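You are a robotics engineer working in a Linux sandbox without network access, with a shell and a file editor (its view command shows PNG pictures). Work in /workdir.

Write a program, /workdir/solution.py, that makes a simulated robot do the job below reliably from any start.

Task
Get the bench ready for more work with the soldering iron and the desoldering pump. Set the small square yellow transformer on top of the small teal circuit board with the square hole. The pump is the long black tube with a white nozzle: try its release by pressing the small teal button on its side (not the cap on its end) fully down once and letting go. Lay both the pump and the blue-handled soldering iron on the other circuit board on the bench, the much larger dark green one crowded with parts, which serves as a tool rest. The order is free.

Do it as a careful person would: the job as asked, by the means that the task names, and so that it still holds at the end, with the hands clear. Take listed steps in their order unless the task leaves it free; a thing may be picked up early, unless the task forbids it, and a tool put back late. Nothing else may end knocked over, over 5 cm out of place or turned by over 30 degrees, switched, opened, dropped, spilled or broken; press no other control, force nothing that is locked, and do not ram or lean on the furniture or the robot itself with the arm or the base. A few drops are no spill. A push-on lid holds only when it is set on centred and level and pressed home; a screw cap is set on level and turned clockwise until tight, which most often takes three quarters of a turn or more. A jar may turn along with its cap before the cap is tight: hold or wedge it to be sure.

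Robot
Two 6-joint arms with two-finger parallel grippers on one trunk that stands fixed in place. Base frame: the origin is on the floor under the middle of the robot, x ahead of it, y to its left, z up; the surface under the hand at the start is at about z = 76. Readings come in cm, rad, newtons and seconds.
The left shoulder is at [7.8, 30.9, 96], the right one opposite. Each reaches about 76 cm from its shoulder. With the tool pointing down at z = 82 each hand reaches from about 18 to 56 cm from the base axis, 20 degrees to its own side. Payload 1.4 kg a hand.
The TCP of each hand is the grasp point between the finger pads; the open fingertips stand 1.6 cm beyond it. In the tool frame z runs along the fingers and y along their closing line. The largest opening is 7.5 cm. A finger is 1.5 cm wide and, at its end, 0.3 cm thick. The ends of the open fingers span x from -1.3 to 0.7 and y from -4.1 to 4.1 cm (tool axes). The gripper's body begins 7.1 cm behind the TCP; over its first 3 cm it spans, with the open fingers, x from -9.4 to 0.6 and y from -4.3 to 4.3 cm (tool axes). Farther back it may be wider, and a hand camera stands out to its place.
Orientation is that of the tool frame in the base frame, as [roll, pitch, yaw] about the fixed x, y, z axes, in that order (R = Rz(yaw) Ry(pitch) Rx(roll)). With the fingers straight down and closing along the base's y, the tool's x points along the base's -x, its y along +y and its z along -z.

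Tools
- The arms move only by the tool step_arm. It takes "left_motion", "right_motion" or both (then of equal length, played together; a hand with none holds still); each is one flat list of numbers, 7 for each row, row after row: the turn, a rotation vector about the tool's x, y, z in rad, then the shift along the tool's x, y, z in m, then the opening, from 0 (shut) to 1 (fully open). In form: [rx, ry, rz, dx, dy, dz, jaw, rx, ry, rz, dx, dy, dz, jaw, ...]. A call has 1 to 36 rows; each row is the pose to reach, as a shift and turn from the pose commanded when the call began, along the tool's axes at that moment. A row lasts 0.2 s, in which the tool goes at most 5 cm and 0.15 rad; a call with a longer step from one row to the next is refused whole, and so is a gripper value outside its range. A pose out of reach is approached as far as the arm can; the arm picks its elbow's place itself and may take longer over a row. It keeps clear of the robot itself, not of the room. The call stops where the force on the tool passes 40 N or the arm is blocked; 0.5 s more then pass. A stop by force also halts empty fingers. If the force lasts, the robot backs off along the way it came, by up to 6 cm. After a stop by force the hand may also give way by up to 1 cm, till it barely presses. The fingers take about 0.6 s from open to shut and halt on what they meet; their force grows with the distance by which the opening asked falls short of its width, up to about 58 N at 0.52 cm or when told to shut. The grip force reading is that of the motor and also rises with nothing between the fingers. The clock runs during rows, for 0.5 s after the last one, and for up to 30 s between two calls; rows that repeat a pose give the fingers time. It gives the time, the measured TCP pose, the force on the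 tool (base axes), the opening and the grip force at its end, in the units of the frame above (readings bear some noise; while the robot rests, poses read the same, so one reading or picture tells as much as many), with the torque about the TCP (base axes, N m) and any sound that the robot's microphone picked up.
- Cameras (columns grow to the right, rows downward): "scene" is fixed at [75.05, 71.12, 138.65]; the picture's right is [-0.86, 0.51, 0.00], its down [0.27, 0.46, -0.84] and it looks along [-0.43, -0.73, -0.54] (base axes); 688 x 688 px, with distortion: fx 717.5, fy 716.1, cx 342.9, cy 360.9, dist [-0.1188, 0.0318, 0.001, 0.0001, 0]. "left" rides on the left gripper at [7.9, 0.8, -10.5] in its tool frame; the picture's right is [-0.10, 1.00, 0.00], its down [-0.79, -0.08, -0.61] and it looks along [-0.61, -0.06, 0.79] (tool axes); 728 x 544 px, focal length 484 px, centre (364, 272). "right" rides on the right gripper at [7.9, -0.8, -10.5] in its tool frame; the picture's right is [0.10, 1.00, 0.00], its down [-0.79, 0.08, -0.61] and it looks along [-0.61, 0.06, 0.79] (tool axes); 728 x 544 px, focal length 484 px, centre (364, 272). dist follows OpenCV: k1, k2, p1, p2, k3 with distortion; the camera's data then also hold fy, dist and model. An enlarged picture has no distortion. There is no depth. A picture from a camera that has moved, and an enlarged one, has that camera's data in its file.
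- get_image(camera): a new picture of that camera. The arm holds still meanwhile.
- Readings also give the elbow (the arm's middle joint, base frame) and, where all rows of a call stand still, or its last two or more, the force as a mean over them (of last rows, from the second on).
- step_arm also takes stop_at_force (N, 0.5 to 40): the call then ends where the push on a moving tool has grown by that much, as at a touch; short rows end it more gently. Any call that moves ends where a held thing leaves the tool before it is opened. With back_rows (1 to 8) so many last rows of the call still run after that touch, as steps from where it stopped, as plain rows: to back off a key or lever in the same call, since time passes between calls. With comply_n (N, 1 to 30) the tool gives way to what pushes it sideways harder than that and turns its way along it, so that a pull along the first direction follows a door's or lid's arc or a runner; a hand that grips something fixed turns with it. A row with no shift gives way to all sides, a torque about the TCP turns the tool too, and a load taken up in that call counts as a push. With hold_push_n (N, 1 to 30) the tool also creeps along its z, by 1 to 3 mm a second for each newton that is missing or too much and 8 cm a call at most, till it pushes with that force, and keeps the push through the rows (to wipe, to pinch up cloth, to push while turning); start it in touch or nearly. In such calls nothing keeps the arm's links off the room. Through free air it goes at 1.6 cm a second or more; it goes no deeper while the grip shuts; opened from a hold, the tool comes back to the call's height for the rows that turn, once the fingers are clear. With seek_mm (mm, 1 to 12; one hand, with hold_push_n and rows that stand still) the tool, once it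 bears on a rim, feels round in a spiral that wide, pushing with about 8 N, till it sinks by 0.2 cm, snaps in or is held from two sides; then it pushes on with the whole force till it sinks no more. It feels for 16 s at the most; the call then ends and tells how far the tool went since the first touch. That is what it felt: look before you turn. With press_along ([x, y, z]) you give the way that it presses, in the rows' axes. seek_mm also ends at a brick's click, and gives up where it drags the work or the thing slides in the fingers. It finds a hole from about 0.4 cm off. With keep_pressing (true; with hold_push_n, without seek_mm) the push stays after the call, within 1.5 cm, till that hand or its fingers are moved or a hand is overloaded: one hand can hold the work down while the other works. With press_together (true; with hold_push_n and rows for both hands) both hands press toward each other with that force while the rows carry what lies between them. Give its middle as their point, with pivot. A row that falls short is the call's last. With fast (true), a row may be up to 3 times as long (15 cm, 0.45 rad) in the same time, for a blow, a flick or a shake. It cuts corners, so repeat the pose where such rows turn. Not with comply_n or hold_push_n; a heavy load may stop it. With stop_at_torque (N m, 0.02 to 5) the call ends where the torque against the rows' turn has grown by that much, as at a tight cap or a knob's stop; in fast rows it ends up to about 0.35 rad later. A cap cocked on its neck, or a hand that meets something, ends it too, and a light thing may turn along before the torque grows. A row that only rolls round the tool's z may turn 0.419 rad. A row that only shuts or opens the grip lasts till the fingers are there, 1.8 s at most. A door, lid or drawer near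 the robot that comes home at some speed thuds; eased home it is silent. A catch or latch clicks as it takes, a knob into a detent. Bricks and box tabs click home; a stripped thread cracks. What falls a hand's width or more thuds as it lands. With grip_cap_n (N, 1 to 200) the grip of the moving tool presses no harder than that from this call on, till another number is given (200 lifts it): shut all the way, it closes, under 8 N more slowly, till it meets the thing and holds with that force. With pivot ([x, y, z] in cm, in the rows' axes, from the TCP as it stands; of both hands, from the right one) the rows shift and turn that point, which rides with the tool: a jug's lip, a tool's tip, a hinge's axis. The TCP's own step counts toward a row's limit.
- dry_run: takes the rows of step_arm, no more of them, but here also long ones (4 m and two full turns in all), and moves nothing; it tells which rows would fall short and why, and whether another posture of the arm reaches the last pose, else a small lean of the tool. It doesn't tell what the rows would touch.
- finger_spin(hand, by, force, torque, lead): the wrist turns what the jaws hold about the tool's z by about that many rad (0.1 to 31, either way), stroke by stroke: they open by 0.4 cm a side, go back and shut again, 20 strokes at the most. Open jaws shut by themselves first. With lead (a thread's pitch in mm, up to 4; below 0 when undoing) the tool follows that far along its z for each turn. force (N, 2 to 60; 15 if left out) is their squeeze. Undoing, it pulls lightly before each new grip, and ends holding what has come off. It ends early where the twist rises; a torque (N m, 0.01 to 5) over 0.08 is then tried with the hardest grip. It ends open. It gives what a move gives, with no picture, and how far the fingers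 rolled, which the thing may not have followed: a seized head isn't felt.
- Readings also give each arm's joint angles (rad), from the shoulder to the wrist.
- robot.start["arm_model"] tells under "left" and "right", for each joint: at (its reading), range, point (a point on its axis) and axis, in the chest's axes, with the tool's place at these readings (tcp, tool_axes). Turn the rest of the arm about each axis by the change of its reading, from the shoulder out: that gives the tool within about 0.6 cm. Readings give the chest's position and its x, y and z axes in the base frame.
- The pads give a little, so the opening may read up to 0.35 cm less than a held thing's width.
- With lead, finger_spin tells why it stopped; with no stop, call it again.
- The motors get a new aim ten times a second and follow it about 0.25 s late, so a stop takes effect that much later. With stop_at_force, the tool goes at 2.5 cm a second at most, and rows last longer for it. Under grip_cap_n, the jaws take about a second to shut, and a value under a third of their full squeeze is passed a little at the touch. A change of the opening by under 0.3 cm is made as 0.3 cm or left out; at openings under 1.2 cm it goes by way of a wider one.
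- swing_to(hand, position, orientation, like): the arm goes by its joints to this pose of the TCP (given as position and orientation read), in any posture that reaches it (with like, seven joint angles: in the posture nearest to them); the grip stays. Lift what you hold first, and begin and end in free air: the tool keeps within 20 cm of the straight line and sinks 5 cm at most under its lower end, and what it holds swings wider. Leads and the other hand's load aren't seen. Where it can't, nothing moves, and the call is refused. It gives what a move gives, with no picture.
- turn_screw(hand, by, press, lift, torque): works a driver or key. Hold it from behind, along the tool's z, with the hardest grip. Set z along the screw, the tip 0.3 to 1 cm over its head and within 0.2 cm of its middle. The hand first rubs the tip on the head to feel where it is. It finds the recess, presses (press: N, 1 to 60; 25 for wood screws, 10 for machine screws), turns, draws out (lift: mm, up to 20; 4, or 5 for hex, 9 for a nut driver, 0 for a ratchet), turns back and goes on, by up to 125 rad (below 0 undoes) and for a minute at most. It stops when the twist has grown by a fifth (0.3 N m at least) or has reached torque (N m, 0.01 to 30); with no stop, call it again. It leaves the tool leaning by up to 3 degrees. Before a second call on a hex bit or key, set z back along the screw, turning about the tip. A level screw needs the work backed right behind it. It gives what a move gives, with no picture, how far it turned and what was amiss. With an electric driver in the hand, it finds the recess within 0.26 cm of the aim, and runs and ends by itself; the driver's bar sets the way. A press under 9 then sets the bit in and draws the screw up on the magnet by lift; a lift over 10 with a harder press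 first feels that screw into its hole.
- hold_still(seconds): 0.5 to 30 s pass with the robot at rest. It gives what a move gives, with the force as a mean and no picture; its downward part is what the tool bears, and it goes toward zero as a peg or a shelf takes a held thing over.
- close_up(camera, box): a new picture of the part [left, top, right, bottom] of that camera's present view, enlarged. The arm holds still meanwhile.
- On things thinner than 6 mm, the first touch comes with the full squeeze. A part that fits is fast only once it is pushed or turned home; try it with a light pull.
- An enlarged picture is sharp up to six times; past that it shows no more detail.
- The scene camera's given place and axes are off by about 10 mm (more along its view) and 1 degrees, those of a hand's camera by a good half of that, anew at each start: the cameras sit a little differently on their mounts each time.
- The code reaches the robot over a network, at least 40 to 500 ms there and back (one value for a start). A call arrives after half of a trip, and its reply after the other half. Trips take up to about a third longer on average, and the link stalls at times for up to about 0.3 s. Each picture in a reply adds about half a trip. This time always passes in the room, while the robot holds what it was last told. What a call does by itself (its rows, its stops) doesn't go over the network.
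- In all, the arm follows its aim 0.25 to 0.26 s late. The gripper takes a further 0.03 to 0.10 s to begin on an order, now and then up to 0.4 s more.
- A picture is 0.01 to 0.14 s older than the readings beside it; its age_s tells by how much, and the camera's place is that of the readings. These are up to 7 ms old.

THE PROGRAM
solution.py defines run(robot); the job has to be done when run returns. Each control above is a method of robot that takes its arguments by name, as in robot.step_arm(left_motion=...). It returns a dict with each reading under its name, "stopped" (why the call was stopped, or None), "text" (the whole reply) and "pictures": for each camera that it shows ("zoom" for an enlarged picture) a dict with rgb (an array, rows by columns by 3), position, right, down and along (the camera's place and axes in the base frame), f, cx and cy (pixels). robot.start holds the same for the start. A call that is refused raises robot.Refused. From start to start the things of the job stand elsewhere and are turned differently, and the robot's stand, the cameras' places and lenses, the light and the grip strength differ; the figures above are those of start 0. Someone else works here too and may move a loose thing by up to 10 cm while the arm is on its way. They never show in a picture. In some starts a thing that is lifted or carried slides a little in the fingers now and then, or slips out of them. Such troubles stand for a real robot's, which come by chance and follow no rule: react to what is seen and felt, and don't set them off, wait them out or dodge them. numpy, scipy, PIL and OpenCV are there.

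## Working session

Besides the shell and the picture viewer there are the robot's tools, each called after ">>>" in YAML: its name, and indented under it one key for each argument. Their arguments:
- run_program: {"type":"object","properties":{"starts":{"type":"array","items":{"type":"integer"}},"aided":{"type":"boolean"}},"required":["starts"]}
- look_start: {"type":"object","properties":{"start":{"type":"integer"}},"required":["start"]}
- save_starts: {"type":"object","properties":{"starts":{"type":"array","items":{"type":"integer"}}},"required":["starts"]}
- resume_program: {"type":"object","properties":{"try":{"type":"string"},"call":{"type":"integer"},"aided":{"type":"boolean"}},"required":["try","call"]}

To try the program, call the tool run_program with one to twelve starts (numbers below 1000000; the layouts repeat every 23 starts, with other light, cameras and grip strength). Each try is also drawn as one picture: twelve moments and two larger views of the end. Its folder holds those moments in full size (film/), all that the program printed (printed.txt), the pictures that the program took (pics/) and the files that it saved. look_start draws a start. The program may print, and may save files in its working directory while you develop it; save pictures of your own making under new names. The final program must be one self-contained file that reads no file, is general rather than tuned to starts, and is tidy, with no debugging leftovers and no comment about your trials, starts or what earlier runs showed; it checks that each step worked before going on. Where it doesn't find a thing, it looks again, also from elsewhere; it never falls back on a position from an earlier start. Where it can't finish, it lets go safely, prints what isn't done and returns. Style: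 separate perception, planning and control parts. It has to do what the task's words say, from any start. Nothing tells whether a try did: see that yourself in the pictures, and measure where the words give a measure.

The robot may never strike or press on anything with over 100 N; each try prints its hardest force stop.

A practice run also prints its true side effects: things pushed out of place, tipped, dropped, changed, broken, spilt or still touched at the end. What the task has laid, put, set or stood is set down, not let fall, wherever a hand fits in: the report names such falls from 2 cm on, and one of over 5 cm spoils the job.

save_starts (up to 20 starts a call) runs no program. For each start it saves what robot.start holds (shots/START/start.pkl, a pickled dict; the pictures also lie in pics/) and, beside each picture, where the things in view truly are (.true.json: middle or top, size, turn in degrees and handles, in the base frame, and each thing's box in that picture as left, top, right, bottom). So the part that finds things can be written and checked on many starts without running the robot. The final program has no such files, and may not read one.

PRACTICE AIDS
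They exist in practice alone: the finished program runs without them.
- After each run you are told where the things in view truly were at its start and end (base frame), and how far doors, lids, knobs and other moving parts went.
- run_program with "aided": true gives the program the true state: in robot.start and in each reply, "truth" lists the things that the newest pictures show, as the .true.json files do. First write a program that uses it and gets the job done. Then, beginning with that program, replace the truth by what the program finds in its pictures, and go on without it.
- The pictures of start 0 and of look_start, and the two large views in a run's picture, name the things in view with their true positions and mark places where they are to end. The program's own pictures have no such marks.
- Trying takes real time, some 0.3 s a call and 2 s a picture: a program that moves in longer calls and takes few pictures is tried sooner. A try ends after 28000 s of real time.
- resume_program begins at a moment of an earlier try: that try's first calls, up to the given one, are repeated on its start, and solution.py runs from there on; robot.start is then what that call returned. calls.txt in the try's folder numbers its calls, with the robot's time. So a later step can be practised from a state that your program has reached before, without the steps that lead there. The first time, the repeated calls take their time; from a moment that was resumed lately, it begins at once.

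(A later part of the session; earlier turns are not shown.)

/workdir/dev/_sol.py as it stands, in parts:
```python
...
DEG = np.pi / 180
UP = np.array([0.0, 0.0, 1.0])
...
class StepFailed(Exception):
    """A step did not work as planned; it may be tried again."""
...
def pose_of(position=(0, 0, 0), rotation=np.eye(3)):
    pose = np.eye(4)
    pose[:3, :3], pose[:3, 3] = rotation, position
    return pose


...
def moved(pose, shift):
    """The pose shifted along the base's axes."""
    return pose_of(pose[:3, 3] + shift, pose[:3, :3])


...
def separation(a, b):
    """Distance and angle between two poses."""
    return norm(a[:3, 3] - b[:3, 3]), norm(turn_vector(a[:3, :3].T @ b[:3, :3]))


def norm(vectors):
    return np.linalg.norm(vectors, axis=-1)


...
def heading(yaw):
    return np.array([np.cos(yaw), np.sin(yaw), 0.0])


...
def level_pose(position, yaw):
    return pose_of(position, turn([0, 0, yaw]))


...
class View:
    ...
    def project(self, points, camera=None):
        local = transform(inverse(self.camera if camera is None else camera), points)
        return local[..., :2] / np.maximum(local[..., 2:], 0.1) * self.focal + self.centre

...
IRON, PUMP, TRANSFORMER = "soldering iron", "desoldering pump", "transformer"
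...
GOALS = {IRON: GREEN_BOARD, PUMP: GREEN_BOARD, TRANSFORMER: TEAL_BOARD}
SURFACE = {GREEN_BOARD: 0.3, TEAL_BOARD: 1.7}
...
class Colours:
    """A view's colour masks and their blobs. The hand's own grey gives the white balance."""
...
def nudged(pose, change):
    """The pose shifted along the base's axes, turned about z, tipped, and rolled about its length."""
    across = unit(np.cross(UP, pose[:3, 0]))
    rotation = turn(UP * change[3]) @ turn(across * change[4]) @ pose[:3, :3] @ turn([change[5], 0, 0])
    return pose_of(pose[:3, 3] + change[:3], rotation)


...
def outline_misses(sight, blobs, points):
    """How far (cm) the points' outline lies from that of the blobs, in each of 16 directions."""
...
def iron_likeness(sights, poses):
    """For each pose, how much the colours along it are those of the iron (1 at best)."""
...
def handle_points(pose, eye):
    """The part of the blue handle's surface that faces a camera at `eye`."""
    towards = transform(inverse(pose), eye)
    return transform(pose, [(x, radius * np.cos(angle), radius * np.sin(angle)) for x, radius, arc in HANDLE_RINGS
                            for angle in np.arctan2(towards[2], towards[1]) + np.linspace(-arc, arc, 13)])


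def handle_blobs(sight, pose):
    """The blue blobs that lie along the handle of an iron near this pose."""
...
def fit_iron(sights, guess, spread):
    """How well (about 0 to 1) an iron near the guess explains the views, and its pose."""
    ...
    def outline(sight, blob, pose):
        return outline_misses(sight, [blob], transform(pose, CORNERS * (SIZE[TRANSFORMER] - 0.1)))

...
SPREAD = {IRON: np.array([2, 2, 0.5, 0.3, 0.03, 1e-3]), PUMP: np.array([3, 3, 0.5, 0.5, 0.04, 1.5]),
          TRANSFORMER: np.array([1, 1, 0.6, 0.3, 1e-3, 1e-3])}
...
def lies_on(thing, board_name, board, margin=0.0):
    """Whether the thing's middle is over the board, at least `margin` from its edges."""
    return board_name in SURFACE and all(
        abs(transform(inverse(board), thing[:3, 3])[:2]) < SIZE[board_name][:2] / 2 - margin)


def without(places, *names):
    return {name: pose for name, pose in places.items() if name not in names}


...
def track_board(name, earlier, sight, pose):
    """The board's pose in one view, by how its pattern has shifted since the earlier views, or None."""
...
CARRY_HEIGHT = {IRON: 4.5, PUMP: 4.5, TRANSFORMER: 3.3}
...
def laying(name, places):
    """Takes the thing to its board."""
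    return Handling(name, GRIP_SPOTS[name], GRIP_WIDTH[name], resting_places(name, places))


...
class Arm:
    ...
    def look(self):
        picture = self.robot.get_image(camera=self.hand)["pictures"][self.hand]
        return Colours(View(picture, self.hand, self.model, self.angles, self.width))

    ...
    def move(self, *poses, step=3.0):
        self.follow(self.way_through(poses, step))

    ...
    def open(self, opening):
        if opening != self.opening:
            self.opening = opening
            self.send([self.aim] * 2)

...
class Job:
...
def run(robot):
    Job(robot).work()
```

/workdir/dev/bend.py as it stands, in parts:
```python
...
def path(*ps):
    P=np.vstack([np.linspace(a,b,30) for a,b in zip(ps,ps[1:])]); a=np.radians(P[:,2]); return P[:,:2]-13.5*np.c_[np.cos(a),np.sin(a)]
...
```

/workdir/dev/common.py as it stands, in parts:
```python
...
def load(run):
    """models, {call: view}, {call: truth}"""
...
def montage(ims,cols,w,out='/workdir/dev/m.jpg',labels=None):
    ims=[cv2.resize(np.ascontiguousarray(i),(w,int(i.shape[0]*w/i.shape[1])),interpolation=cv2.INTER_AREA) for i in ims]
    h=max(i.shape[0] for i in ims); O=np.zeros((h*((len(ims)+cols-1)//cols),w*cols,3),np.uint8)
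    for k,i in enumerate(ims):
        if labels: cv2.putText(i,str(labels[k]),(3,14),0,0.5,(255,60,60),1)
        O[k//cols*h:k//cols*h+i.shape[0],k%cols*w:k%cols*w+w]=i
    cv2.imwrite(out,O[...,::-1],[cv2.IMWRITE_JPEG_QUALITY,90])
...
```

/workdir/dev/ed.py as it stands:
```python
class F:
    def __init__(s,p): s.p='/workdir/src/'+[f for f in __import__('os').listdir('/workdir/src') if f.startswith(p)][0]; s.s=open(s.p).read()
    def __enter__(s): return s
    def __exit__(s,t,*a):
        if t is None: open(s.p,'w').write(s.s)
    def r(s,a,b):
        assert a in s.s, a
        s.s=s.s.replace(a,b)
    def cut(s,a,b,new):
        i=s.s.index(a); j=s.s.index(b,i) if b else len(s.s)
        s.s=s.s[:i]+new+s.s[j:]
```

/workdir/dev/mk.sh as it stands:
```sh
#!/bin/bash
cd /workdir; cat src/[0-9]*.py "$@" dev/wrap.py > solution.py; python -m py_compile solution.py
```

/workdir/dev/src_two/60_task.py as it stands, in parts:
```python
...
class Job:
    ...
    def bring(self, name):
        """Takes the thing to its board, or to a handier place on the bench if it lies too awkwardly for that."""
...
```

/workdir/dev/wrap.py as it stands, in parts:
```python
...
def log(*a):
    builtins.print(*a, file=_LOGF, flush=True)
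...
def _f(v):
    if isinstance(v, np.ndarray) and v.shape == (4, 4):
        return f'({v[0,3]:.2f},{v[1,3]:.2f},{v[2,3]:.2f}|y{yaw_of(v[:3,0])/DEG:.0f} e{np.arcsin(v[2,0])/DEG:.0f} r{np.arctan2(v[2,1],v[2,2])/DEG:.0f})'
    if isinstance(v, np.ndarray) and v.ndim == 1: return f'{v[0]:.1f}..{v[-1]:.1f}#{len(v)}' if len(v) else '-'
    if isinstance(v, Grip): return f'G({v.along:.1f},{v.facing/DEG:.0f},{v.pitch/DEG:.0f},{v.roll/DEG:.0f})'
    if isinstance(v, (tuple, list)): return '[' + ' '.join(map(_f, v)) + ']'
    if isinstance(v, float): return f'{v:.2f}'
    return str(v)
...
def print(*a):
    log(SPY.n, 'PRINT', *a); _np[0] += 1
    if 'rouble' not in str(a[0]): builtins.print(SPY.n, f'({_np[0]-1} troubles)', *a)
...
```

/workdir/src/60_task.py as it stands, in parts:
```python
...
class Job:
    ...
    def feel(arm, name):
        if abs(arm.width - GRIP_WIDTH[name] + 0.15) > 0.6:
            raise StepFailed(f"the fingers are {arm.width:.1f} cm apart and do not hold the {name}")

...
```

>>> resume_program:
  try: "040_start172"
  call: 101
  aided: true

```text
start 172: the program ran to its end; ended at 337 s after 97 calls; force stops 0; side effects: none; picture: runs/042_start172/film.png
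truly, at the start (base frame, cm): small transformer middle [29.5, 12.7, 76.6], turned 96.0 degrees; power circuit board middle [31.7, -0.9, 76.9], turned 14.0 degrees; pump release button middle [44.5, 14.8, 77.9], slid to -0.0 (shut 0.0, open 0.2); desoldering pump middle [46.6, 12.6, 77.1], turned -63.0 degrees; wide green scrap board middle [42.0, -26.5, 76.8], turned 69.0 degrees; soldering iron middle [52.4, -8.3, 77.1], turned 0.0 degrees; iron temperature wheel middle [46.3, -8.5, 77.7], turned to 25.0 degrees (shut -125.0, open 125.0); pump plunger middle [43.0, 19.5, 77.1], slid to -0.0 (shut 0.0, open 4.0); white solvent dish middle [64.0, -39.0, 77.7], turned -90.0 degrees; soldering iron cord middle [61.5, 5.6, 77.0]; steel parts dish middle [72.0, -28.0, 77.0], turned -90.0 degrees; large screwdriver middle [76.0, 23.5, 77.1], turned -15.0 degrees
truly, at the end (base frame, cm): small transformer middle [29.5, 12.7, 76.6], turned 96.0 degrees; power circuit board middle [31.7, -0.9, 76.9], turned 14.0 degrees; desoldering pump middle [45.2, 12.0, 77.1], turned -62.0 degrees; wide green scrap board middle [42.0, -26.8, 76.8], turned 68.0 degrees; soldering iron middle [44.0, -27.5, 78.4], turned -113.0 degrees; iron temperature wheel middle [46.1, -21.8, 78.6], turned to 25.0 degrees (shut -125.0, open 125.0); white solvent dish middle [64.0, -39.0, 77.7], turned -90.0 degrees
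truly, parts that move: pump release button slides from 0 (shut) to 2 (open) mm: -0 at the start, -0 to -0 on the way, -0 at the end; iron temperature wheel turns from -125 (shut) to 125 (open) degrees: 25 at the start, 25 to 25 on the way, 25 at the end; pump plunger slides from 0 (shut) to 40 (open) mm: -0 at the start, -0 to -0 on the way, -0 at the end; nipper handle turns from 0 (shut) to 30 (open) degrees: 29.8 at the start, 29.8 to 29.8 on the way, 29.8 at the end; bench outlet switch turns from -12 (shut) to 12 (open) degrees: -12 at the start, -12 to -12 on the way, -12 at the end
97 (0 troubles) end
```

```bash
cd /workdir; grep -v '^   \[' runs/042_start172/log.txt | cut -c1-170 | head -32
```

```text
calibrated 8.1 [ 1.12 -2.2   2.12  0.64  0.7  -2.16] [-0.44 -1.04  1.6   2.64 -1.2   1.05]
39 note green board True (40.00,-26.60,76.75|y68 e0 r0) [0.77] ('true', [42.0, -26.5, 76.8], 69.0) 1.6s
39 note teal board True (30.00,-1.00,76.85|y14 e0 r0) [0.71] ('true', [31.7, -0.9, 76.9], 14.0) 1.0s
39 note soldering iron True (51.90,-19.89,77.26|y16 e-4 r0) [0.77] ('true', [53.5, -19.6, 77.4], 17.0) 4.2s
39 note desoldering pump True (43.77,11.83,77.26|y-63 e1 r128) [0.93] ('true', [45.2, 11.9, 77.1], -63.0, 121) 6.0s
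39 note transformer True (28.01,13.00,76.76|y94 e0 r0) [0.66] ('true', [29.5, 12.7, 76.6], 96.0) 1.9s
45 note green board True (40.00,-26.60,76.75|y68 e0 r0) [0.74] ('true', [42.0, -26.5, 76.8], 69.0) 1.1s
51 note soldering iron True (52.06,-19.82,77.22|y17 e-2 r0) [0.63] ('true', [53.5, -19.6, 77.4], 17.0) 1.8s
51 is_in_place soldering iron False  [0.63] ('true', [53.5, -19.6, 77.4], 17.0) 0.0s
51 plan_grasp  [0.66 right G(1.0,0,5,0)]    0.7s
54 track_thing soldering iron (52.55,-20.13,77.22|y17 e-2 r0)  [0.19] ('true', [53.5, -19.6, 77.4], 17.0) 0.1s
57 settle  None  [0.19]  0.0s
58 track_thing soldering iron (52.32,-20.34,77.22|y18 e-2 r0)  [0.13] ('true', [53.5, -19.6, 77.4], 17.0) 0.1s
60 settle  None  [0.13]  0.0s
62 settle  None  [0.13]  0.0s
64 plan_set_down  [0.52 (42.34,-28.01,78.20|y68 e-5 r180)]    0.1s
72 track_board green board (39.96,-26.98,76.75|y66 e0 r0)  [0.13] ('true', [42.0, -26.8, 76.8], 68.0) 0.3s
79 lower  True (42.03,-27.95,79.28|y68 e-5 r-179) [0.13]  0.0s
79 lowered [-0.1  -0.03 -0.88] True
90 note green board True (40.00,-27.00,76.75|y68 e0 r0) [0.74] ('true', [42.0, -26.8, 76.8], 68.0) 0.9s
96 note soldering iron True (42.27,-27.76,78.18|y-113 e5 r0) [0.55] ('true', [44.0, -27.5, 78.4], -113.0) 0.8s
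96 is_in_place soldering iron True  [0.55] ('true', [44.0, -27.5, 78.4], -113.0) 0.0s
97 PRINT end
cpu 30.757237982
```

```bash
cd /workdir/dev; cat > t.py <<'E'
from common import *
M,V,T=load('042_start172')
ims=[]
for n,p in ((54,(52.06,-19.82,77.22,17,-2)),(58,(52.55,-20.13,77.22,17,-2))):
    s=Colours(V[n]); g=nudged(level_pose(p[:3],p[3]*DEG),[0,0,0,0,-p[4]*DEG,0])
    sc,pose=fit_iron([s],g,SPREAD[IRON]*[0.2,0.2,0.03,0.06,0.1,0.2])
    bl=handle_blobs(s,g); print(sc,iron_likeness([s],pose[None]),len(bl),outline_misses(s,bl,handle_points(pose,s.view.eye)))
    im=V[n].rgb.copy()
    for b in bl: cv2.polylines(im,[b.outline.astype(np.int32)],True,(255,0,0))
    for q in s.view.project(handle_points(pose,s.view.eye)): cv2.circle(im,tuple(q.astype(int)),1,(0,255,0),-1)
    ims.append(im[:330,150:560])
montage(ims,2,600)
E
./py t.py
```

```text
0.19167481456473429 [0.45] 1 [-0.58 -0.39 -0.2   0.03  0.25 -0.22 -2.04 -3.47 -1.72  0.    0.    0.    0.    0.    0.   -0.72]
0.10981793701441367 [0.37] 1 [-0.6  -0.53 -0.41 -0.23 -0.03  0.07 -1.57 -2.98 -2.26 -0.08  0.    0.    0.    0.    0.   -0.38]
```

View /workdir/dev/m.jpg

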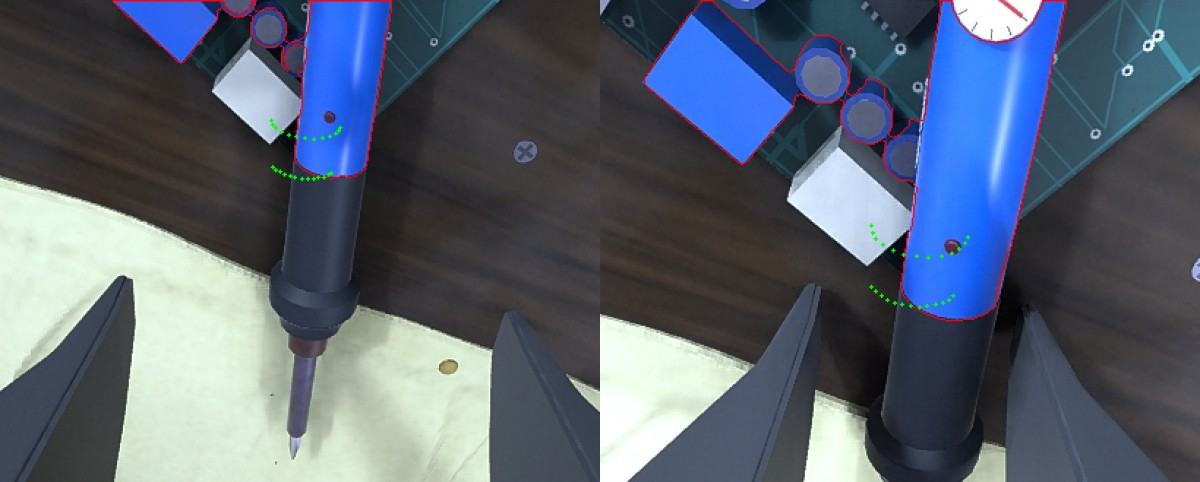

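```bash
cd /workdir/dev; cat > e1.py <<'E'
from ed import F
with F('30') as f:
    f.r('''    """The blue blobs that lie along the handle of an iron near this pose."""''','''    """The blue blobs along the handle of an iron near this pose; too wide ones are cut loose from a board's parts."""''')
    f.r('''    blobs = [b for b in sight.blobs("blue", close=2)
             if b.area * size ** 2 > 0.5 and norm(pixels - b.middle).min() * size < 1.3]
''','''    for neck in (1, int(min(0.25 / size, 15)) + 1):
        blobs = [b for b in sight.blobs("blue", close=2, open_=neck)
                 if b.area * size ** 2 > 0.5 and norm(pixels - b.middle).min() * size < 1.3]
        if blobs and all(min(cv2.minAreaRect(b.outline.astype(np.float32))[1]) * size < 2.2 for b in blobs):
            break
''')
E
./py e1.py; cat > reg_iron.py <<'E'
from common import *
import re, final_v4 as old
from multiprocessing import Pool
pat=re.compile(r'^(\d+) (note|track_thing) soldering iron (?:True )?(None|False|\(([-\d.]+),([-\d.]+),([-\d.]+)\|y([-\d]+) e([-\d]+))')
def one(run):
    out=[]
    try: M,V,T=load(run)
    except Exception as e: return out
    prev=None
    for l in open(run+'/log.txt'):
        m=pat.match(l)
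        if not m: continue
        n=int(m[1])
        if m[2]=='track_thing' and prev is not None and n in V:
            s=Colours(V[n]); sp=SPREAD[IRON]*[0.2,0.2,0.03,0.06,0.1,0.2]
            a,pa=old.fit_iron([s],prev,sp); b,pb=fit_iron([s],prev,sp)
            out.append((run[-14:],n,'t',round(a,2),round(b,2),round(separation(pa,pb)[0],2)))
        if m[4]:
            p=list(map(float,m.groups()[3:])); prev=nudged(level_pose(p[:3],p[3]*DEG),[0,0,0,0,-p[4]*DEG,0])
            ns=[k for k in V if k<=n][-3:]
            if m[2]=='note' and n>45 and n in V:
                S=[Colours(V[k]) for k in ns]
                a,pa=old.fit_iron(S,prev,SPREAD[IRON]); b,pb=fit_iron(S,prev,SPREAD[IRON])
                out.append((run[-14:],n,'n',round(a,2),round(b,2),round(separation(pa,pb)[0],2)))
    return out
runs=[os.path.dirname(f) for f in sorted(glob.glob('/workdir/runs/0[2-4]*/log.pkl'))]
with Pool(os.cpu_count()) as P: R=sum(P.map(one,runs),[])
print(len(runs),len(R))
for r in R:
    if abs(r[3]-r[4])>0.03 or r[5]>0.15: print(*r)
E
time ./py reg_iron.py
```

```text
40 213
/020_start1002 304 n 0.81 0.85 0.19
/028_start1200 107 n 0.73 0.8 0.09
/028_start1200 315 n 0.76 0.8 0.07
/028_start1223 102 n 0.74 0.78 0.15
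/028_start1223 310 n 0.74 0.73 0.17
/028_start1246 102 n 0.73 0.83 0.17
/028_start1246 312 n 0.71 0.76 0.18
/028_start1315 105 n 0.72 0.79 0.18
/028_start1315 321 n 0.77 0.76 0.17
/038_start1402 141 n 0.67 0.74 0.12
/038_start1404 104 n 0.64 0.73 0.03
s/041_start172 204 n 0.43 0.45 0.67
s/041_start172 210 t 0.05 0.77 1.47
s/041_start172 284 n 0.32 0.29 0.21
s/041_start172 290 n 0.51 0.47 0.15
s/041_start172 485 n 0.47 0.55 0.06
s/042_start172 51 n 0.6 0.72 0.19
s/042_start172 54 t 0.19 0.89 0.66
s/042_start172 58 t 0.11 0.11 2.63
real	0m22.439s
user	0m39.194s
sys	0m1.317s
```

```bash
cd /workdir/dev; grep -v '^   \[' ../runs/041_start172/log.txt | grep -E "iron|PRINT|plan_" | cut -c1-150 | sed -n 18,50p; cat > t.py <<'E'
from common import *
M,V,T=load('041_start172')
ns=[k for n in (115,158,204,284) for k in [k for k in V if k<=n][-3:]+[[k for k in V if k>n][1]]]
montage([V[n].rgb for n in ns],4,400,labels=ns)
E
./py t.py
```

```text
132 plan_set_down  [7.77 (45.29,-18.33,77.87|y-85 e0 r180)]    0.0s
158 note soldering iron True (45.27,-18.42,77.20|y94 e-0 r0) [0.74] ('true', [47.1, -18.3, 77.3], 94.0) 1.7s
158 is_in_place soldering iron False  [0.74] ('true', [47.1, -18.3, 77.3], 94.0) 0.0s
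158 plan_grasp  [8.21 right G(-0.7,180,-10,-20)]    1.8s
158 plan_grasp  [8.21 right G(-0.7,180,-10,-20)]    0.7s
161 track_thing soldering iron (45.73,-18.48,77.20|y94 e-0 r0)  [0.64] ('true', [47.1, -18.3, 77.3], 94.0) 0.1s
165 track_thing soldering iron (45.25,-18.35,77.20|y94 e-0 r0)  [0.58] ('true', [47.1, -18.3, 77.3], 94.0) 0.1s
170 plan_set_down  [-0.12 (35.35,-25.16,78.26|y-118 e10 r180)]    0.1s
177 PRINT Trouble: something holds the right hand back
177 plan_set_down  [7.60 (40.93,-21.91,77.96|y-176 e10 r180)]    0.0s
204 note soldering iron True (40.94,-21.80,77.93|y179 e-1 r-0) [0.45] ('true', [42.7, -21.9, 77.9], -178.0) 0.9s
204 is_in_place soldering iron False  [0.45] ('true', [42.7, -21.9, 77.9], -178.0) 0.0s
204 plan_grasp  [5.10 right G(-2.2,180,0,0)]    0.4s
204 plan_grasp  [5.10 right G(-2.2,180,0,0)]    0.3s
207 track_thing soldering iron (41.02,-21.72,77.93|y179 e-1 r0)  [0.55] ('true', [42.7, -21.9, 77.9], -178.0) 0.1s
210 track_thing soldering iron None  [0.05] ('true', [42.7, -21.9, 77.9], -178.0) 0.1s
214 plan_set_down  [-0.60 (35.98,-23.97,78.17|y-118 e0 r180)]    0.1s
217 PRINT Trouble: something holds the right hand back
217 plan_set_down  [7.76 (43.34,-22.09,77.87|y-91 e0 r180)]    0.0s
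247 note soldering iron True (46.22,-23.96,77.19|y-89 e-0 r0) [0.69] ('true', [48.1, -23.6, 77.3], -88.0) 0.6s
247 is_in_place soldering iron False  [0.69] ('true', [48.1, -23.6, 77.3], -88.0) 0.0s
247 plan_grasp  [3.33 right G(1.0,180,10,0)]    0.4s
247 plan_grasp  [3.33 right G(1.0,180,10,0)]    0.3s
250 track_thing soldering iron (46.11,-23.56,77.20|y-89 e-1 r0)  [0.55] ('true', [48.1, -23.6, 77.3], -88.0) 0.1s
253 track_thing soldering iron (46.10,-23.33,77.20|y-89 e-0 r0)  [0.64] ('true', [48.1, -23.6, 77.3], -88.0) 0.0s
257 plan_set_down  [-0.78 (34.41,-26.93,78.22|y-118 e-10 r180)]    0.1s
284 note soldering iron False (35.13,-25.37,78.50|y-118 e-0 r0) [0.31] ('true', [37.4, -25.6, 78.1], -118.0) 1.0s
284 note soldering iron True (35.46,-25.70,77.75|y-119 e5 r0) [0.31] ('true', [37.4, -25.6, 78.1], -118.0) 0.9s
290 note soldering iron True (35.54,-25.73,77.90|y-119 e5 r-0) [0.53] ('true', [37.4, -25.6, 78.1], -118.0) 0.8s
290 is_in_place soldering iron True  [0.53] ('true', [37.4, -25.6, 78.1], -118.0) 0.0s
303 plan_grasp  [0.65 left G(-2.9,0,0,5)]    0.1s
337 plan_grasp  [1.34 left G(1.0,0,30,0)]    1.4s
351 plan_set_down  [1.04 (30.33,-22.72,78.38|y56 e-29 r168)]    0.0s
```

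View /workdir/dev/m.jpg

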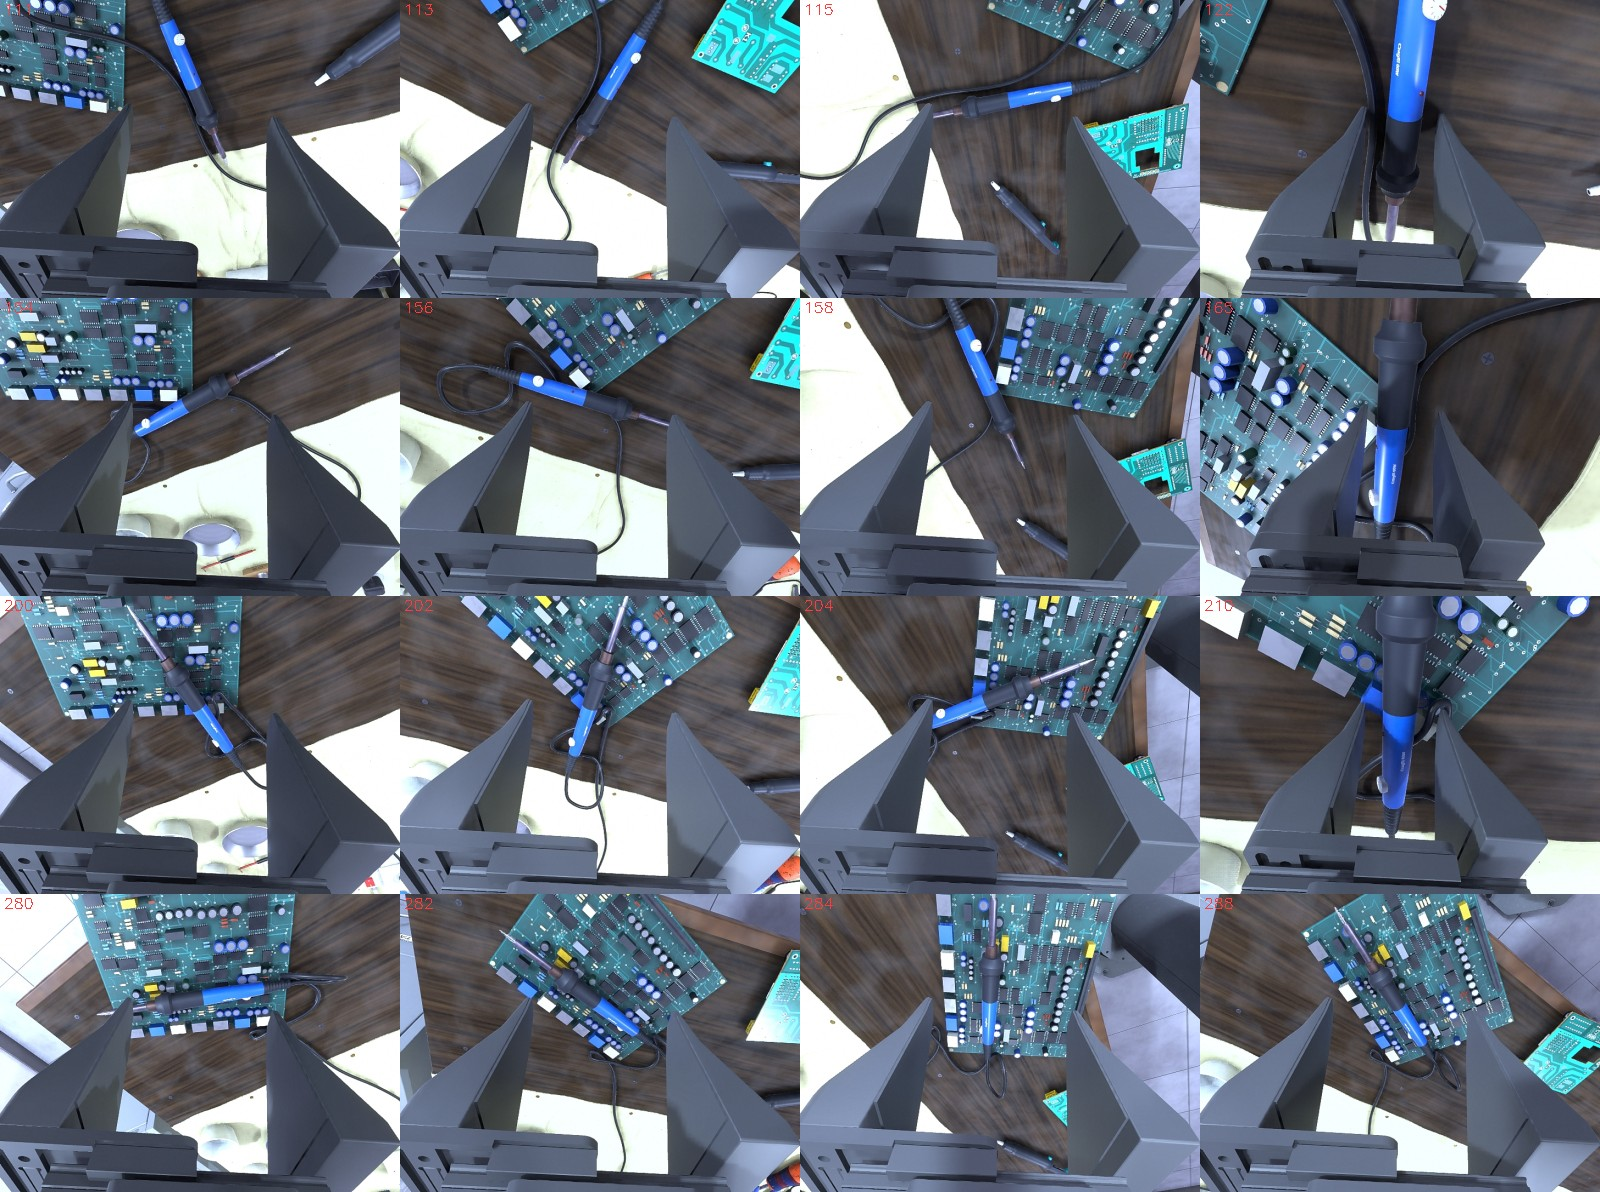

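```bash
cd /workdir/dev; cat > e1.py <<'E'
from ed import F
with F('60') as f:
    f.r('''    def set_down(self, arm, handling, snag=None):
        """Carries the load low over the bench to one of its goals and lowers it until it is borne."""
        name, grip = arm.load
''','''    def bring(self, arm, handling, snag=None):
        """Carries the load low to over one of its goals. Returns the tool's pose there and whether it is the board."""
        name, grip = arm.load
''')
    f.r('''        self.feel(arm, name)
        pose = track_board(board, self.sights[board], arm.look(), self.places[board]) if on_board else None
        if pose is not None and separation(pose, self.places[board])[0] > 1.5:
            self.places[board] = pose
            raise StepFailed(f"the {board} is no longer where it was seen")
        arm.move(moved(tool, (height / 2 if on_board else 0.8) * UP), step=0.7)
''','''        self.feel(arm, name)
        return tool, on_board

    def follow_board(self, arm, tool):
        """Makes sure that the board is under the load, and goes after it if it was moved with nothing on it."""
        name, board = arm.load[0], GOALS[arm.load[0]]
        seen = self.places[board]
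        empty = not any(lies_on(pose, board, seen) for pose in without(self.places, name, board).values())
        for moves in itertools.count():
            pose = track_board(board, self.sights[board], arm.look(), seen)
            if pose is None and moves == 0 or pose is not None and separation(pose, self.places[board])[0] < 1.5:
                return tool
            if pose is not None:
                self.places[board] = pose
            if pose is None or not empty or moves == 3:
                raise StepFailed(f"the {board} is no longer where it was seen")
            tool = self.bring(arm, laying(name, self.places))[0]

    def set_down(self, arm, handling, snag=None):
        """Takes the load to one of its goals and lowers it until it is borne."""
        name = handling.name
        tool, on_board = self.bring(arm, handling, snag)
        if on_board:
            tool = self.follow_board(arm, tool)
        arm.move(moved(tool, (CARRY_HEIGHT[name] / 2 if on_board else 0.8) * UP), step=0.7)
''')
E
./py e1.py; ./mk.sh; sed -n '/def bring/,/def shift/p' ../src/60_task.py
```

```text
    def bring(self, arm, handling, snag=None):
        """Carries the load low to over one of its goals. Returns the tool's pose there and whether it is the board."""
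        name, grip = arm.load
        tool, board = plan_set_down(arm.model, handling, grip)[1], GOALS[name]
        on_board = lies_on(tool, board, self.places[board])
        height = CARRY_HEIGHT[name] - on_board * SURFACE[board]
        if snag is None:
            way = plan_carry(arm.model, name, arm.pose, moved(tool, height * UP), self.places)
        else:
            way = plan_hop(arm.model, arm.pose, moved(tool, height * UP), self.places[name], snag)
        self.use(arm.hand).carry(way)
        self.feel(arm, name)
        return tool, on_board

    def follow_board(self, arm, tool):
        """Makes sure that the board is under the load, and goes after it if it was moved with nothing on it."""
        name, board = arm.load[0], GOALS[arm.load[0]]
        seen = self.places[board]
        empty = not any(lies_on(pose, board, seen) for pose in without(self.places, name, board).values())
        for moves in itertools.count():
            pose = track_board(board, self.sights[board], arm.look(), seen)
            if pose is None and moves == 0 or pose is not None and separation(pose, self.places[board])[0] < 1.5:
                return tool
            if pose is not None:
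                self.places[board] = pose
            if pose is None or not empty or moves == 3:
                raise StepFailed(f"the {board} is no longer where it was seen")
            tool = self.bring(arm, laying(name, self.places))[0]

    def set_down(self, arm, handling, snag=None):
        """Takes the load to one of its goals and lowers it until it is borne."""
        name = handling.name
        tool, on_board = self.bring(arm, handling, snag)
        if on_board:
            tool = self.follow_board(arm, tool)
        arm.move(moved(tool, (CARRY_HEIGHT[name] / 2 if on_board else 0.8) * UP), step=0.7)
        if not arm.lower(4.0):
            raise StepFailed(f"nothing bears the {name}")
        self.follow_load(arm)
        arm.let_go()

    def shift(self, arm, handling, grip):
```

```bash
cd /workdir/dev; cat > e1.py <<'E'
from ed import F
with F('60') as f:
    f.r('''        empty = not any(lies_on(pose, board, seen) for pose in without(self.places, name, board).values())
        for moves in itertools.count():
            pose = track_board(board, self.sights[board], arm.look(), seen)
            if pose is None and moves == 0 or pose is not None and separation(pose, self.places[board])[0] < 1.5:
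                return tool
            if pose is not None:
                self.places[board] = pose
            if pose is None or not empty or moves == 3:
''','''        laden = any(lies_on(pose, board, seen) for pose in without(self.places, name, board).values())
        for moves in itertools.count(1):
            pose = track_board(board, self.sights[board], arm.look(), seen)
            if pose is None or separation(pose, self.places[board])[0] < 1.5:
                return tool
            self.places[board] = pose
            if laden or moves > 3:
''')
    f.r('''        arm.move(moved(tool, (CARRY_HEIGHT[name] / 2 if on_board else 0.8) * UP), step=0.7)
''','''        height = (CARRY_HEIGHT[name] - SURFACE[GOALS[name]]) / 2 if on_board else 0.8
        arm.move(moved(tool, height * UP), step=0.7)
''')
    f.r('''"""Carries the load low to over one of its goals. Returns the tool's pose there and whether it is the board."""''','''"""Carries the load low till it is over a goal. Returns the tool's pose there and if that is on its board."""''')
E
./py e1.py; ./mk.sh; rm -rf ../runs/*/pics; grep -l "board is no longer" ../runs/*/printed.txt ../runs/*/log.txt | cut -d/ -f3 | sort -u | tr '\n' ' '
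```

```text
016_start41 020_start1007 041_start172 
```

```bash
cd /workdir/dev; cat > fakemove.py <<'E'
_rng = np.random.default_rng(); _done = set()
_sh = Job.shift
def _shift(self, arm, handling, grip):
    name = handling.name; board = GOALS[name]
    if name not in _done and lies_on(handling.goals[0][1], board, self.places[board]) and _FAKE[0]:
        _done.add(name); p = self.places[board]
        a = _rng.uniform(0, 6.28); d = _rng.uniform(4, 8)
        m = pose_of(p[:3, 3] + d * heading(a)) @ level_pose((0, 0, 0), _rng.uniform(-12, 12) * DEG) @ pose_of(-p[:3, 3])
        self.places[board] = m @ p
        for s in self.sights[board]: s.view.camera = m @ s.view.camera; s.view.eye = s.view.camera[:3, 3]
        for o in GOALS:
            if o != name and lies_on(self.places[o], board, p): self.places[o] = m @ self.places[o]
        handling = laying(name, self.places); log('FAKE', name, _f(p), _f(m @ p))
    _sh(self, arm, handling, grip)
Job.shift = _shift
_FAKE = [True]
_pr = Job.prepare
def _prepare(self):
    _pr(self); _FAKE[0] = SPY.truth['wide green scrap board']['centre'] != [42.0, -26.5, 76.8]
Job.prepare = _prepare
E
./mk.sh dev/fakemove.py
```

```text
(no output)
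```

>>> run_program:
  starts: [172,1413,1416,1417,1418]
  aided: true

```text
start 172: the program ran to its end; ended at 718 s after 451 calls; force stops 0; side effects: none; picture: runs/043_start172/film.png
truly, at the start (base frame, cm): small transformer middle [29.5, 12.7, 76.6], turned 96.0 degrees; power circuit board middle [31.7, -0.9, 76.9], turned 14.0 degrees; pump release button middle [44.5, 14.8, 77.9], slid to -0.0 (shut 0.0, open 0.2); desoldering pump middle [46.6, 12.6, 77.1], turned -63.0 degrees; wide green scrap board middle [42.0, -26.5, 76.8], turned 69.0 degrees; soldering iron middle [52.4, -8.3, 77.1], turned 0.0 degrees; iron temperature wheel middle [46.3, -8.5, 77.7], turned to 25.0 degrees (shut -125.0, open 125.0); pump plunger middle [43.0, 19.5, 77.1], slid to -0.0 (shut 0.0, open 4.0); white solvent dish middle [64.0, -39.0, 77.7], turned -90.0 degrees; soldering iron cord middle [61.5, 5.6, 77.0]; steel parts dish middle [72.0, -28.0, 77.0], turned -90.0 degrees; large screwdriver middle [76.0, 23.5, 77.1], turned -15.0 degrees
truly, at the end (base frame, cm): small transformer middle [33.5, -0.3, 78.2], turned 104.0 degrees; power circuit board middle [31.7, -0.9, 76.9], turned 15.0 degrees; pump release button middle [45.9, -27.8, 77.4], slid to -0.0 (shut 0.0, open 0.2); desoldering pump middle [45.7, -30.7, 78.4], turned -114.0 degrees; wide green scrap board middle [49.0, -32.5, 76.8], turned 70.0 degrees; soldering iron middle [51.9, -33.2, 78.2], turned -109.0 degrees; pump plunger middle [48.8, -23.7, 77.1], slid to -0.0 (shut 0.0, open 4.0); iron temperature wheel middle [53.7, -27.4, 78.4], turned to 25.0 degrees (shut -125.0, open 125.0); white solvent dish middle [64.0, -39.0, 77.7], turned -90.0 degrees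; large screwdriver middle [76.0, 23.5, 77.1], turned -15.0 degrees
truly, parts that move: pump release button slides from 0 (shut) to 2 (open) mm: -0 at the start, -0 to 2 on the way, -0 at the end; iron temperature wheel turns from -125 (shut) to 125 (open) degrees: 25 at the start, 25 to 25 on the way, 25 at the end; pump plunger slides from 0 (shut) to 40 (open) mm: -0 at the start, -0 to -0 on the way, -0 at the end; nipper handle turns from 0 (shut) to 30 (open) degrees: 29.8 at the start, 29.8 to 29.8 on the way, 29.8 at the end; bench outlet switch turns from -12 (shut) to 12 (open) degrees: -12 at the start, -12 to -12 on the way, -12 at the end
451 (2 troubles) The job is done.

start 1413: the program ran to its end; ended at 995 s after 464 calls; force stops 0; side effects: none; picture: runs/043_start1413/film.png
truly, at the start (base frame, cm): small transformer middle [40.3, 11.5, 76.6], turned 159.0 degrees; power circuit board middle [36.0, -6.3, 76.9], turned -99.0 degrees; pump release button middle [54.7, 11.8, 78.0], slid to -0.0 (shut 0.0, open 0.2); desoldering pump middle [54.9, 8.9, 77.1], turned -101.0 degrees; wide green scrap board middle [44.0, -35.3, 76.8], turned 56.0 degrees; soldering iron middle [57.3, -8.2, 77.1], turned 0.0 degrees; iron temperature wheel middle [51.3, -8.4, 77.7], turned to 25.0 degrees (shut -125.0, open 125.0); pump plunger middle [56.4, 16.4, 77.2], slid to -0.0 (shut 0.0, open 4.0); soldering iron cord middle [67.3, 6.1, 76.7]; white solvent dish middle [69.0, -39.0, 77.7], turned -90.0 degrees
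truly, at the end (base frame, cm): small transformer middle [36.5, -8.5, 78.2], turned -99.0 degrees; power circuit board middle [36.0, -6.3, 76.9], turned -99.0 degrees; pump release button middle [44.0, -28.5, 77.9], slid to -0.0 (shut 0.0, open 0.2); desoldering pump middle [43.0, -31.4, 77.5], turned -128.0 degrees; wide green scrap board middle [45.0, -30.8, 76.8], turned 54.0 degrees; soldering iron middle [42.5, -27.6, 78.3], turned 57.0 degrees; iron temperature wheel middle [39.4, -32.8, 79.3], turned to 25.0 degrees (shut -125.0, open 125.0); pump plunger middle [47.7, -25.3, 77.2], slid to -0.0 (shut 0.0, open 4.0); soldering iron cord middle [61.6, -24.5, 77.1]
truly, parts that move: pump release button slides from 0 (shut) to 2 (open) mm: -0 at the start, -0 to 2 on the way, -0 at the end; iron temperature wheel turns from -125 (shut) to 125 (open) degrees: 25 at the start, 25 to 25 on the way, 25 at the end; pump plunger slides from 0 (shut) to 40 (open) mm: -0 at the start, -0 to -0 on the way, -0 at the end; nipper handle turns from 0 (shut) to 30 (open) degrees: 29.8 at the start, 29.8 to 29.8 on the way, 29.8 at the end; bench outlet switch turns from -12 (shut) to 12 (open) degrees: -12 at the start, -12 to -12 on the way, -12 at the end
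464 (3 troubles) The job is done.

start 1416: the program ran to its end; ended at 733 s after 395 calls; force stops 0; side effects: none; picture: runs/043_start1416/film.png
truly, at the start (base frame, cm): small transformer middle [34.9, 26.1, 76.6], turned 0.0 degrees; power circuit board middle [32.8, 4.6, 76.9], turned -163.0 degrees; pump release button middle [44.7, 19.1, 78.1], slid to -0.0 (shut 0.0, open 0.2); desoldering pump middle [44.7, 16.1, 77.1], turned -101.0 degrees; wide green scrap board middle [35.8, -17.3, 76.8], turned 108.0 degrees; soldering iron middle [56.4, -0.3, 77.1], turned 11.0 degrees; pump plunger middle [46.3, 23.7, 77.1], slid to -0.0 (shut 0.0, open 4.0); iron temperature wheel middle [50.6, -1.7, 77.7], turned to 25.0 degrees (shut -125.0, open 125.0); soldering iron cord middle [63.9, 8.7, 76.7]; white solvent dish middle [64.0, -29.0, 77.7], turned -90.0 degrees; large screwdriver middle [76.0, 33.5, 77.1], turned -15.0 degrees; steel parts dish middle [72.0, -18.0, 77.0], turned -90.0 degrees
truly, at the end (base frame, cm): small transformer middle [30.6, 3.9, 78.2], turned -72.0 degrees; power circuit board middle [32.8, 4.6, 76.9], turned -163.0 degrees; pump release button middle [31.4, -16.5, 78.1], slid to -0.0 (shut 0.0, open 0.2); desoldering pump middle [33.7, -18.6, 78.0], turned -66.0 degrees; wide green scrap board middle [35.8, -17.3, 76.8], turned 108.0 degrees; soldering iron middle [38.7, -16.3, 78.1], turned -72.0 degrees; pump plunger middle [30.6, -11.6, 78.7], slid to -0.0 (shut 0.0, open 4.0); iron temperature wheel middle [36.6, -10.6, 78.2], turned to 25.0 degrees (shut -125.0, open 125.0); white solvent dish middle [64.0, -29.0, 77.7], turned -90.0 degrees
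truly, parts that move: pump release button slides from 0 (shut) to 2 (open) mm: -0 at the start, -0 to 2 on the way, -0 at the end; pump plunger slides from 0 (shut) to 40 (open) mm: -0 at the start, -0 to -0 on the way, -0 at the end; iron temperature wheel turns from -125 (shut) to 125 (open) degrees: 25 at the start, 25 to 25 on the way, 25 at the end; nipper handle turns from 0 (shut) to 30 (open) degrees: 29.8 at the start, 29.8 to 29.8 on the way, 29.8 at the end; bench outlet switch turns from -12 (shut) to 12 (open) degrees: -12 at the start, -12 to -12 on the way, -12 at the end
395 (1 troubles) The job is done.

start 1417: the program ran to its end; ended at 779 s after 447 calls; force stops 0; side effects: none; picture: runs/043_start1417/film.png
truly, at the start (base frame, cm): small transformer middle [25.1, 17.3, 76.6], turned -21.0 degrees; power circuit board middle [27.8, -8.3, 76.9], turned 92.0 degrees; pump release button middle [36.6, 12.6, 78.1], slid to -0.0 (shut 0.0, open 0.2); desoldering pump middle [37.5, 9.8, 77.1], turned -83.0 degrees; wide green scrap board middle [34.2, -35.9, 76.8], turned 36.0 degrees; soldering iron middle [47.0, 0.1, 77.1], turned 92.0 degrees; pump plunger middle [36.6, 17.4, 77.1], slid to -0.0 (shut 0.0, open 4.0); iron temperature wheel middle [47.0, -5.9, 77.6], turned to 25.0 degrees (shut -125.0, open 125.0); soldering iron cord middle [62.8, -0.1, 76.7]
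truly, at the end (base frame, cm): small transformer middle [27.4, -5.8, 78.2], turned -89.0 degrees; power circuit board middle [27.8, -8.3, 76.9], turned 92.0 degrees; pump release button middle [35.4, -33.8, 79.1], slid to -0.0 (shut 0.0, open 0.2); desoldering pump middle [33.1, -35.5, 77.8], turned -148.0 degrees; wide green scrap board middle [34.2, -35.9, 76.8], turned 36.0 degrees; soldering iron middle [36.1, -38.4, 77.8], turned 32.0 degrees; iron temperature wheel middle [30.9, -41.4, 78.9], turned to 25.0 degrees (shut -125.0, open 125.0); pump plunger middle [39.7, -31.5, 78.2], slid to -0.0 (shut 0.0, open 4.0); soldering iron cord middle [55.0, -28.1, 77.4]; white solvent dish middle [59.0, -39.0, 77.7], turned -90.0 degrees; large screwdriver middle [71.0, 23.5, 77.1], turned -15.0 degrees
truly, parts that move: pump release button slides from 0 (shut) to 2 (open) mm: -0 at the start, -0 to 2 on the way, -0 at the end; pump plunger slides from 0 (shut) to 40 (open) mm: -0 at the start, -0 to -0 on the way, -0 at the end; iron temperature wheel turns from -125 (shut) to 125 (open) degrees: 25 at the start, 25 to 25 on the way, 25 at the end; nipper handle turns from 0 (shut) to 30 (open) degrees: 29.8 at the start, 29.8 to 29.8 on the way, 29.8 at the end; tweezer leaf turns from 0 (shut) to 3 (open) degrees: 3.2 at the start, 3.2 to 3.2 on the way, 3.2 at the end; bench outlet switch turns from -12 (shut) to 12 (open) degrees: -12 at the start, -12 to -12 on the way, -12 at the end
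447 (2 troubles) The job is done.

start 1418: the program ran to its end; ended at 616 s after 379 calls; force stops 0; side effects: none; picture: runs/043_start1418/film.png
truly, at the start (base frame, cm): small transformer middle [38.1, 14.3, 76.6], turned 163.0 degrees; power circuit board middle [32.9, -5.9, 76.9], turned -60.0 degrees; pump release button middle [49.5, 14.3, 78.1], slid to -0.0 (shut 0.0, open 0.2); desoldering pump middle [49.3, 11.3, 77.1], turned -104.0 degrees; wide green scrap board middle [36.7, -29.1, 76.8], turned -91.0 degrees; soldering iron middle [54.8, -5.9, 77.1], turned 6.0 degrees; pump plunger middle [51.2, 18.8, 77.1], slid to -0.0 (shut 0.0, open 4.0); iron temperature wheel middle [48.8, -6.7, 77.7], turned to 25.0 degrees (shut -125.0, open 125.0); soldering iron cord middle [62.2, 3.0, 76.8]
truly, at the end (base frame, cm): small transformer middle [34.4, -7.3, 78.2], turned -149.0 degrees; power circuit board middle [32.9, -5.9, 76.9], turned -60.0 degrees; pump release button middle [33.3, -25.9, 77.7], slid to -0.0 (shut 0.0, open 0.2); desoldering pump middle [32.4, -28.8, 77.9], turned -87.0 degrees; wide green scrap board middle [37.0, -29.1, 76.8], turned -91.0 degrees; soldering iron middle [38.8, -29.4, 78.2], turned -92.0 degrees; pump plunger middle [32.0, -21.2, 78.4], slid to -0.0 (shut 0.0, open 4.0); iron temperature wheel middle [38.5, -23.4, 78.2], turned to 25.0 degrees (shut -125.0, open 125.0); white solvent dish middle [64.0, -34.0, 77.7], turned -90.0 degrees
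truly, parts that move: pump release button slides from 0 (shut) to 2 (open) mm: -0 at the start, -0 to 2 on the way, -0 at the end; pump plunger slides from 0 (shut) to 40 (open) mm: -0 at the start, -0 to -0 on the way, -0 at the end; iron temperature wheel turns from -125 (shut) to 125 (open) degrees: 25 at the start, 25 to 25 on the way, 25 at the end; nipper handle turns from 0 (shut) to 30 (open) degrees: 29.8 at the start, 29.8 to 29.8 on the way, 29.8 at the end; bench outlet switch turns from -12 (shut) to 12 (open) degrees: -12 at the start, -12 to -12 on the way, -12 at the end; tweezer leaf turns from 0 (shut) to 3 (open) degrees: 3.2 at the start, 3.2 to 3.2 on the way, 3.2 at the end
379 (1 troubles) The job is done.
```

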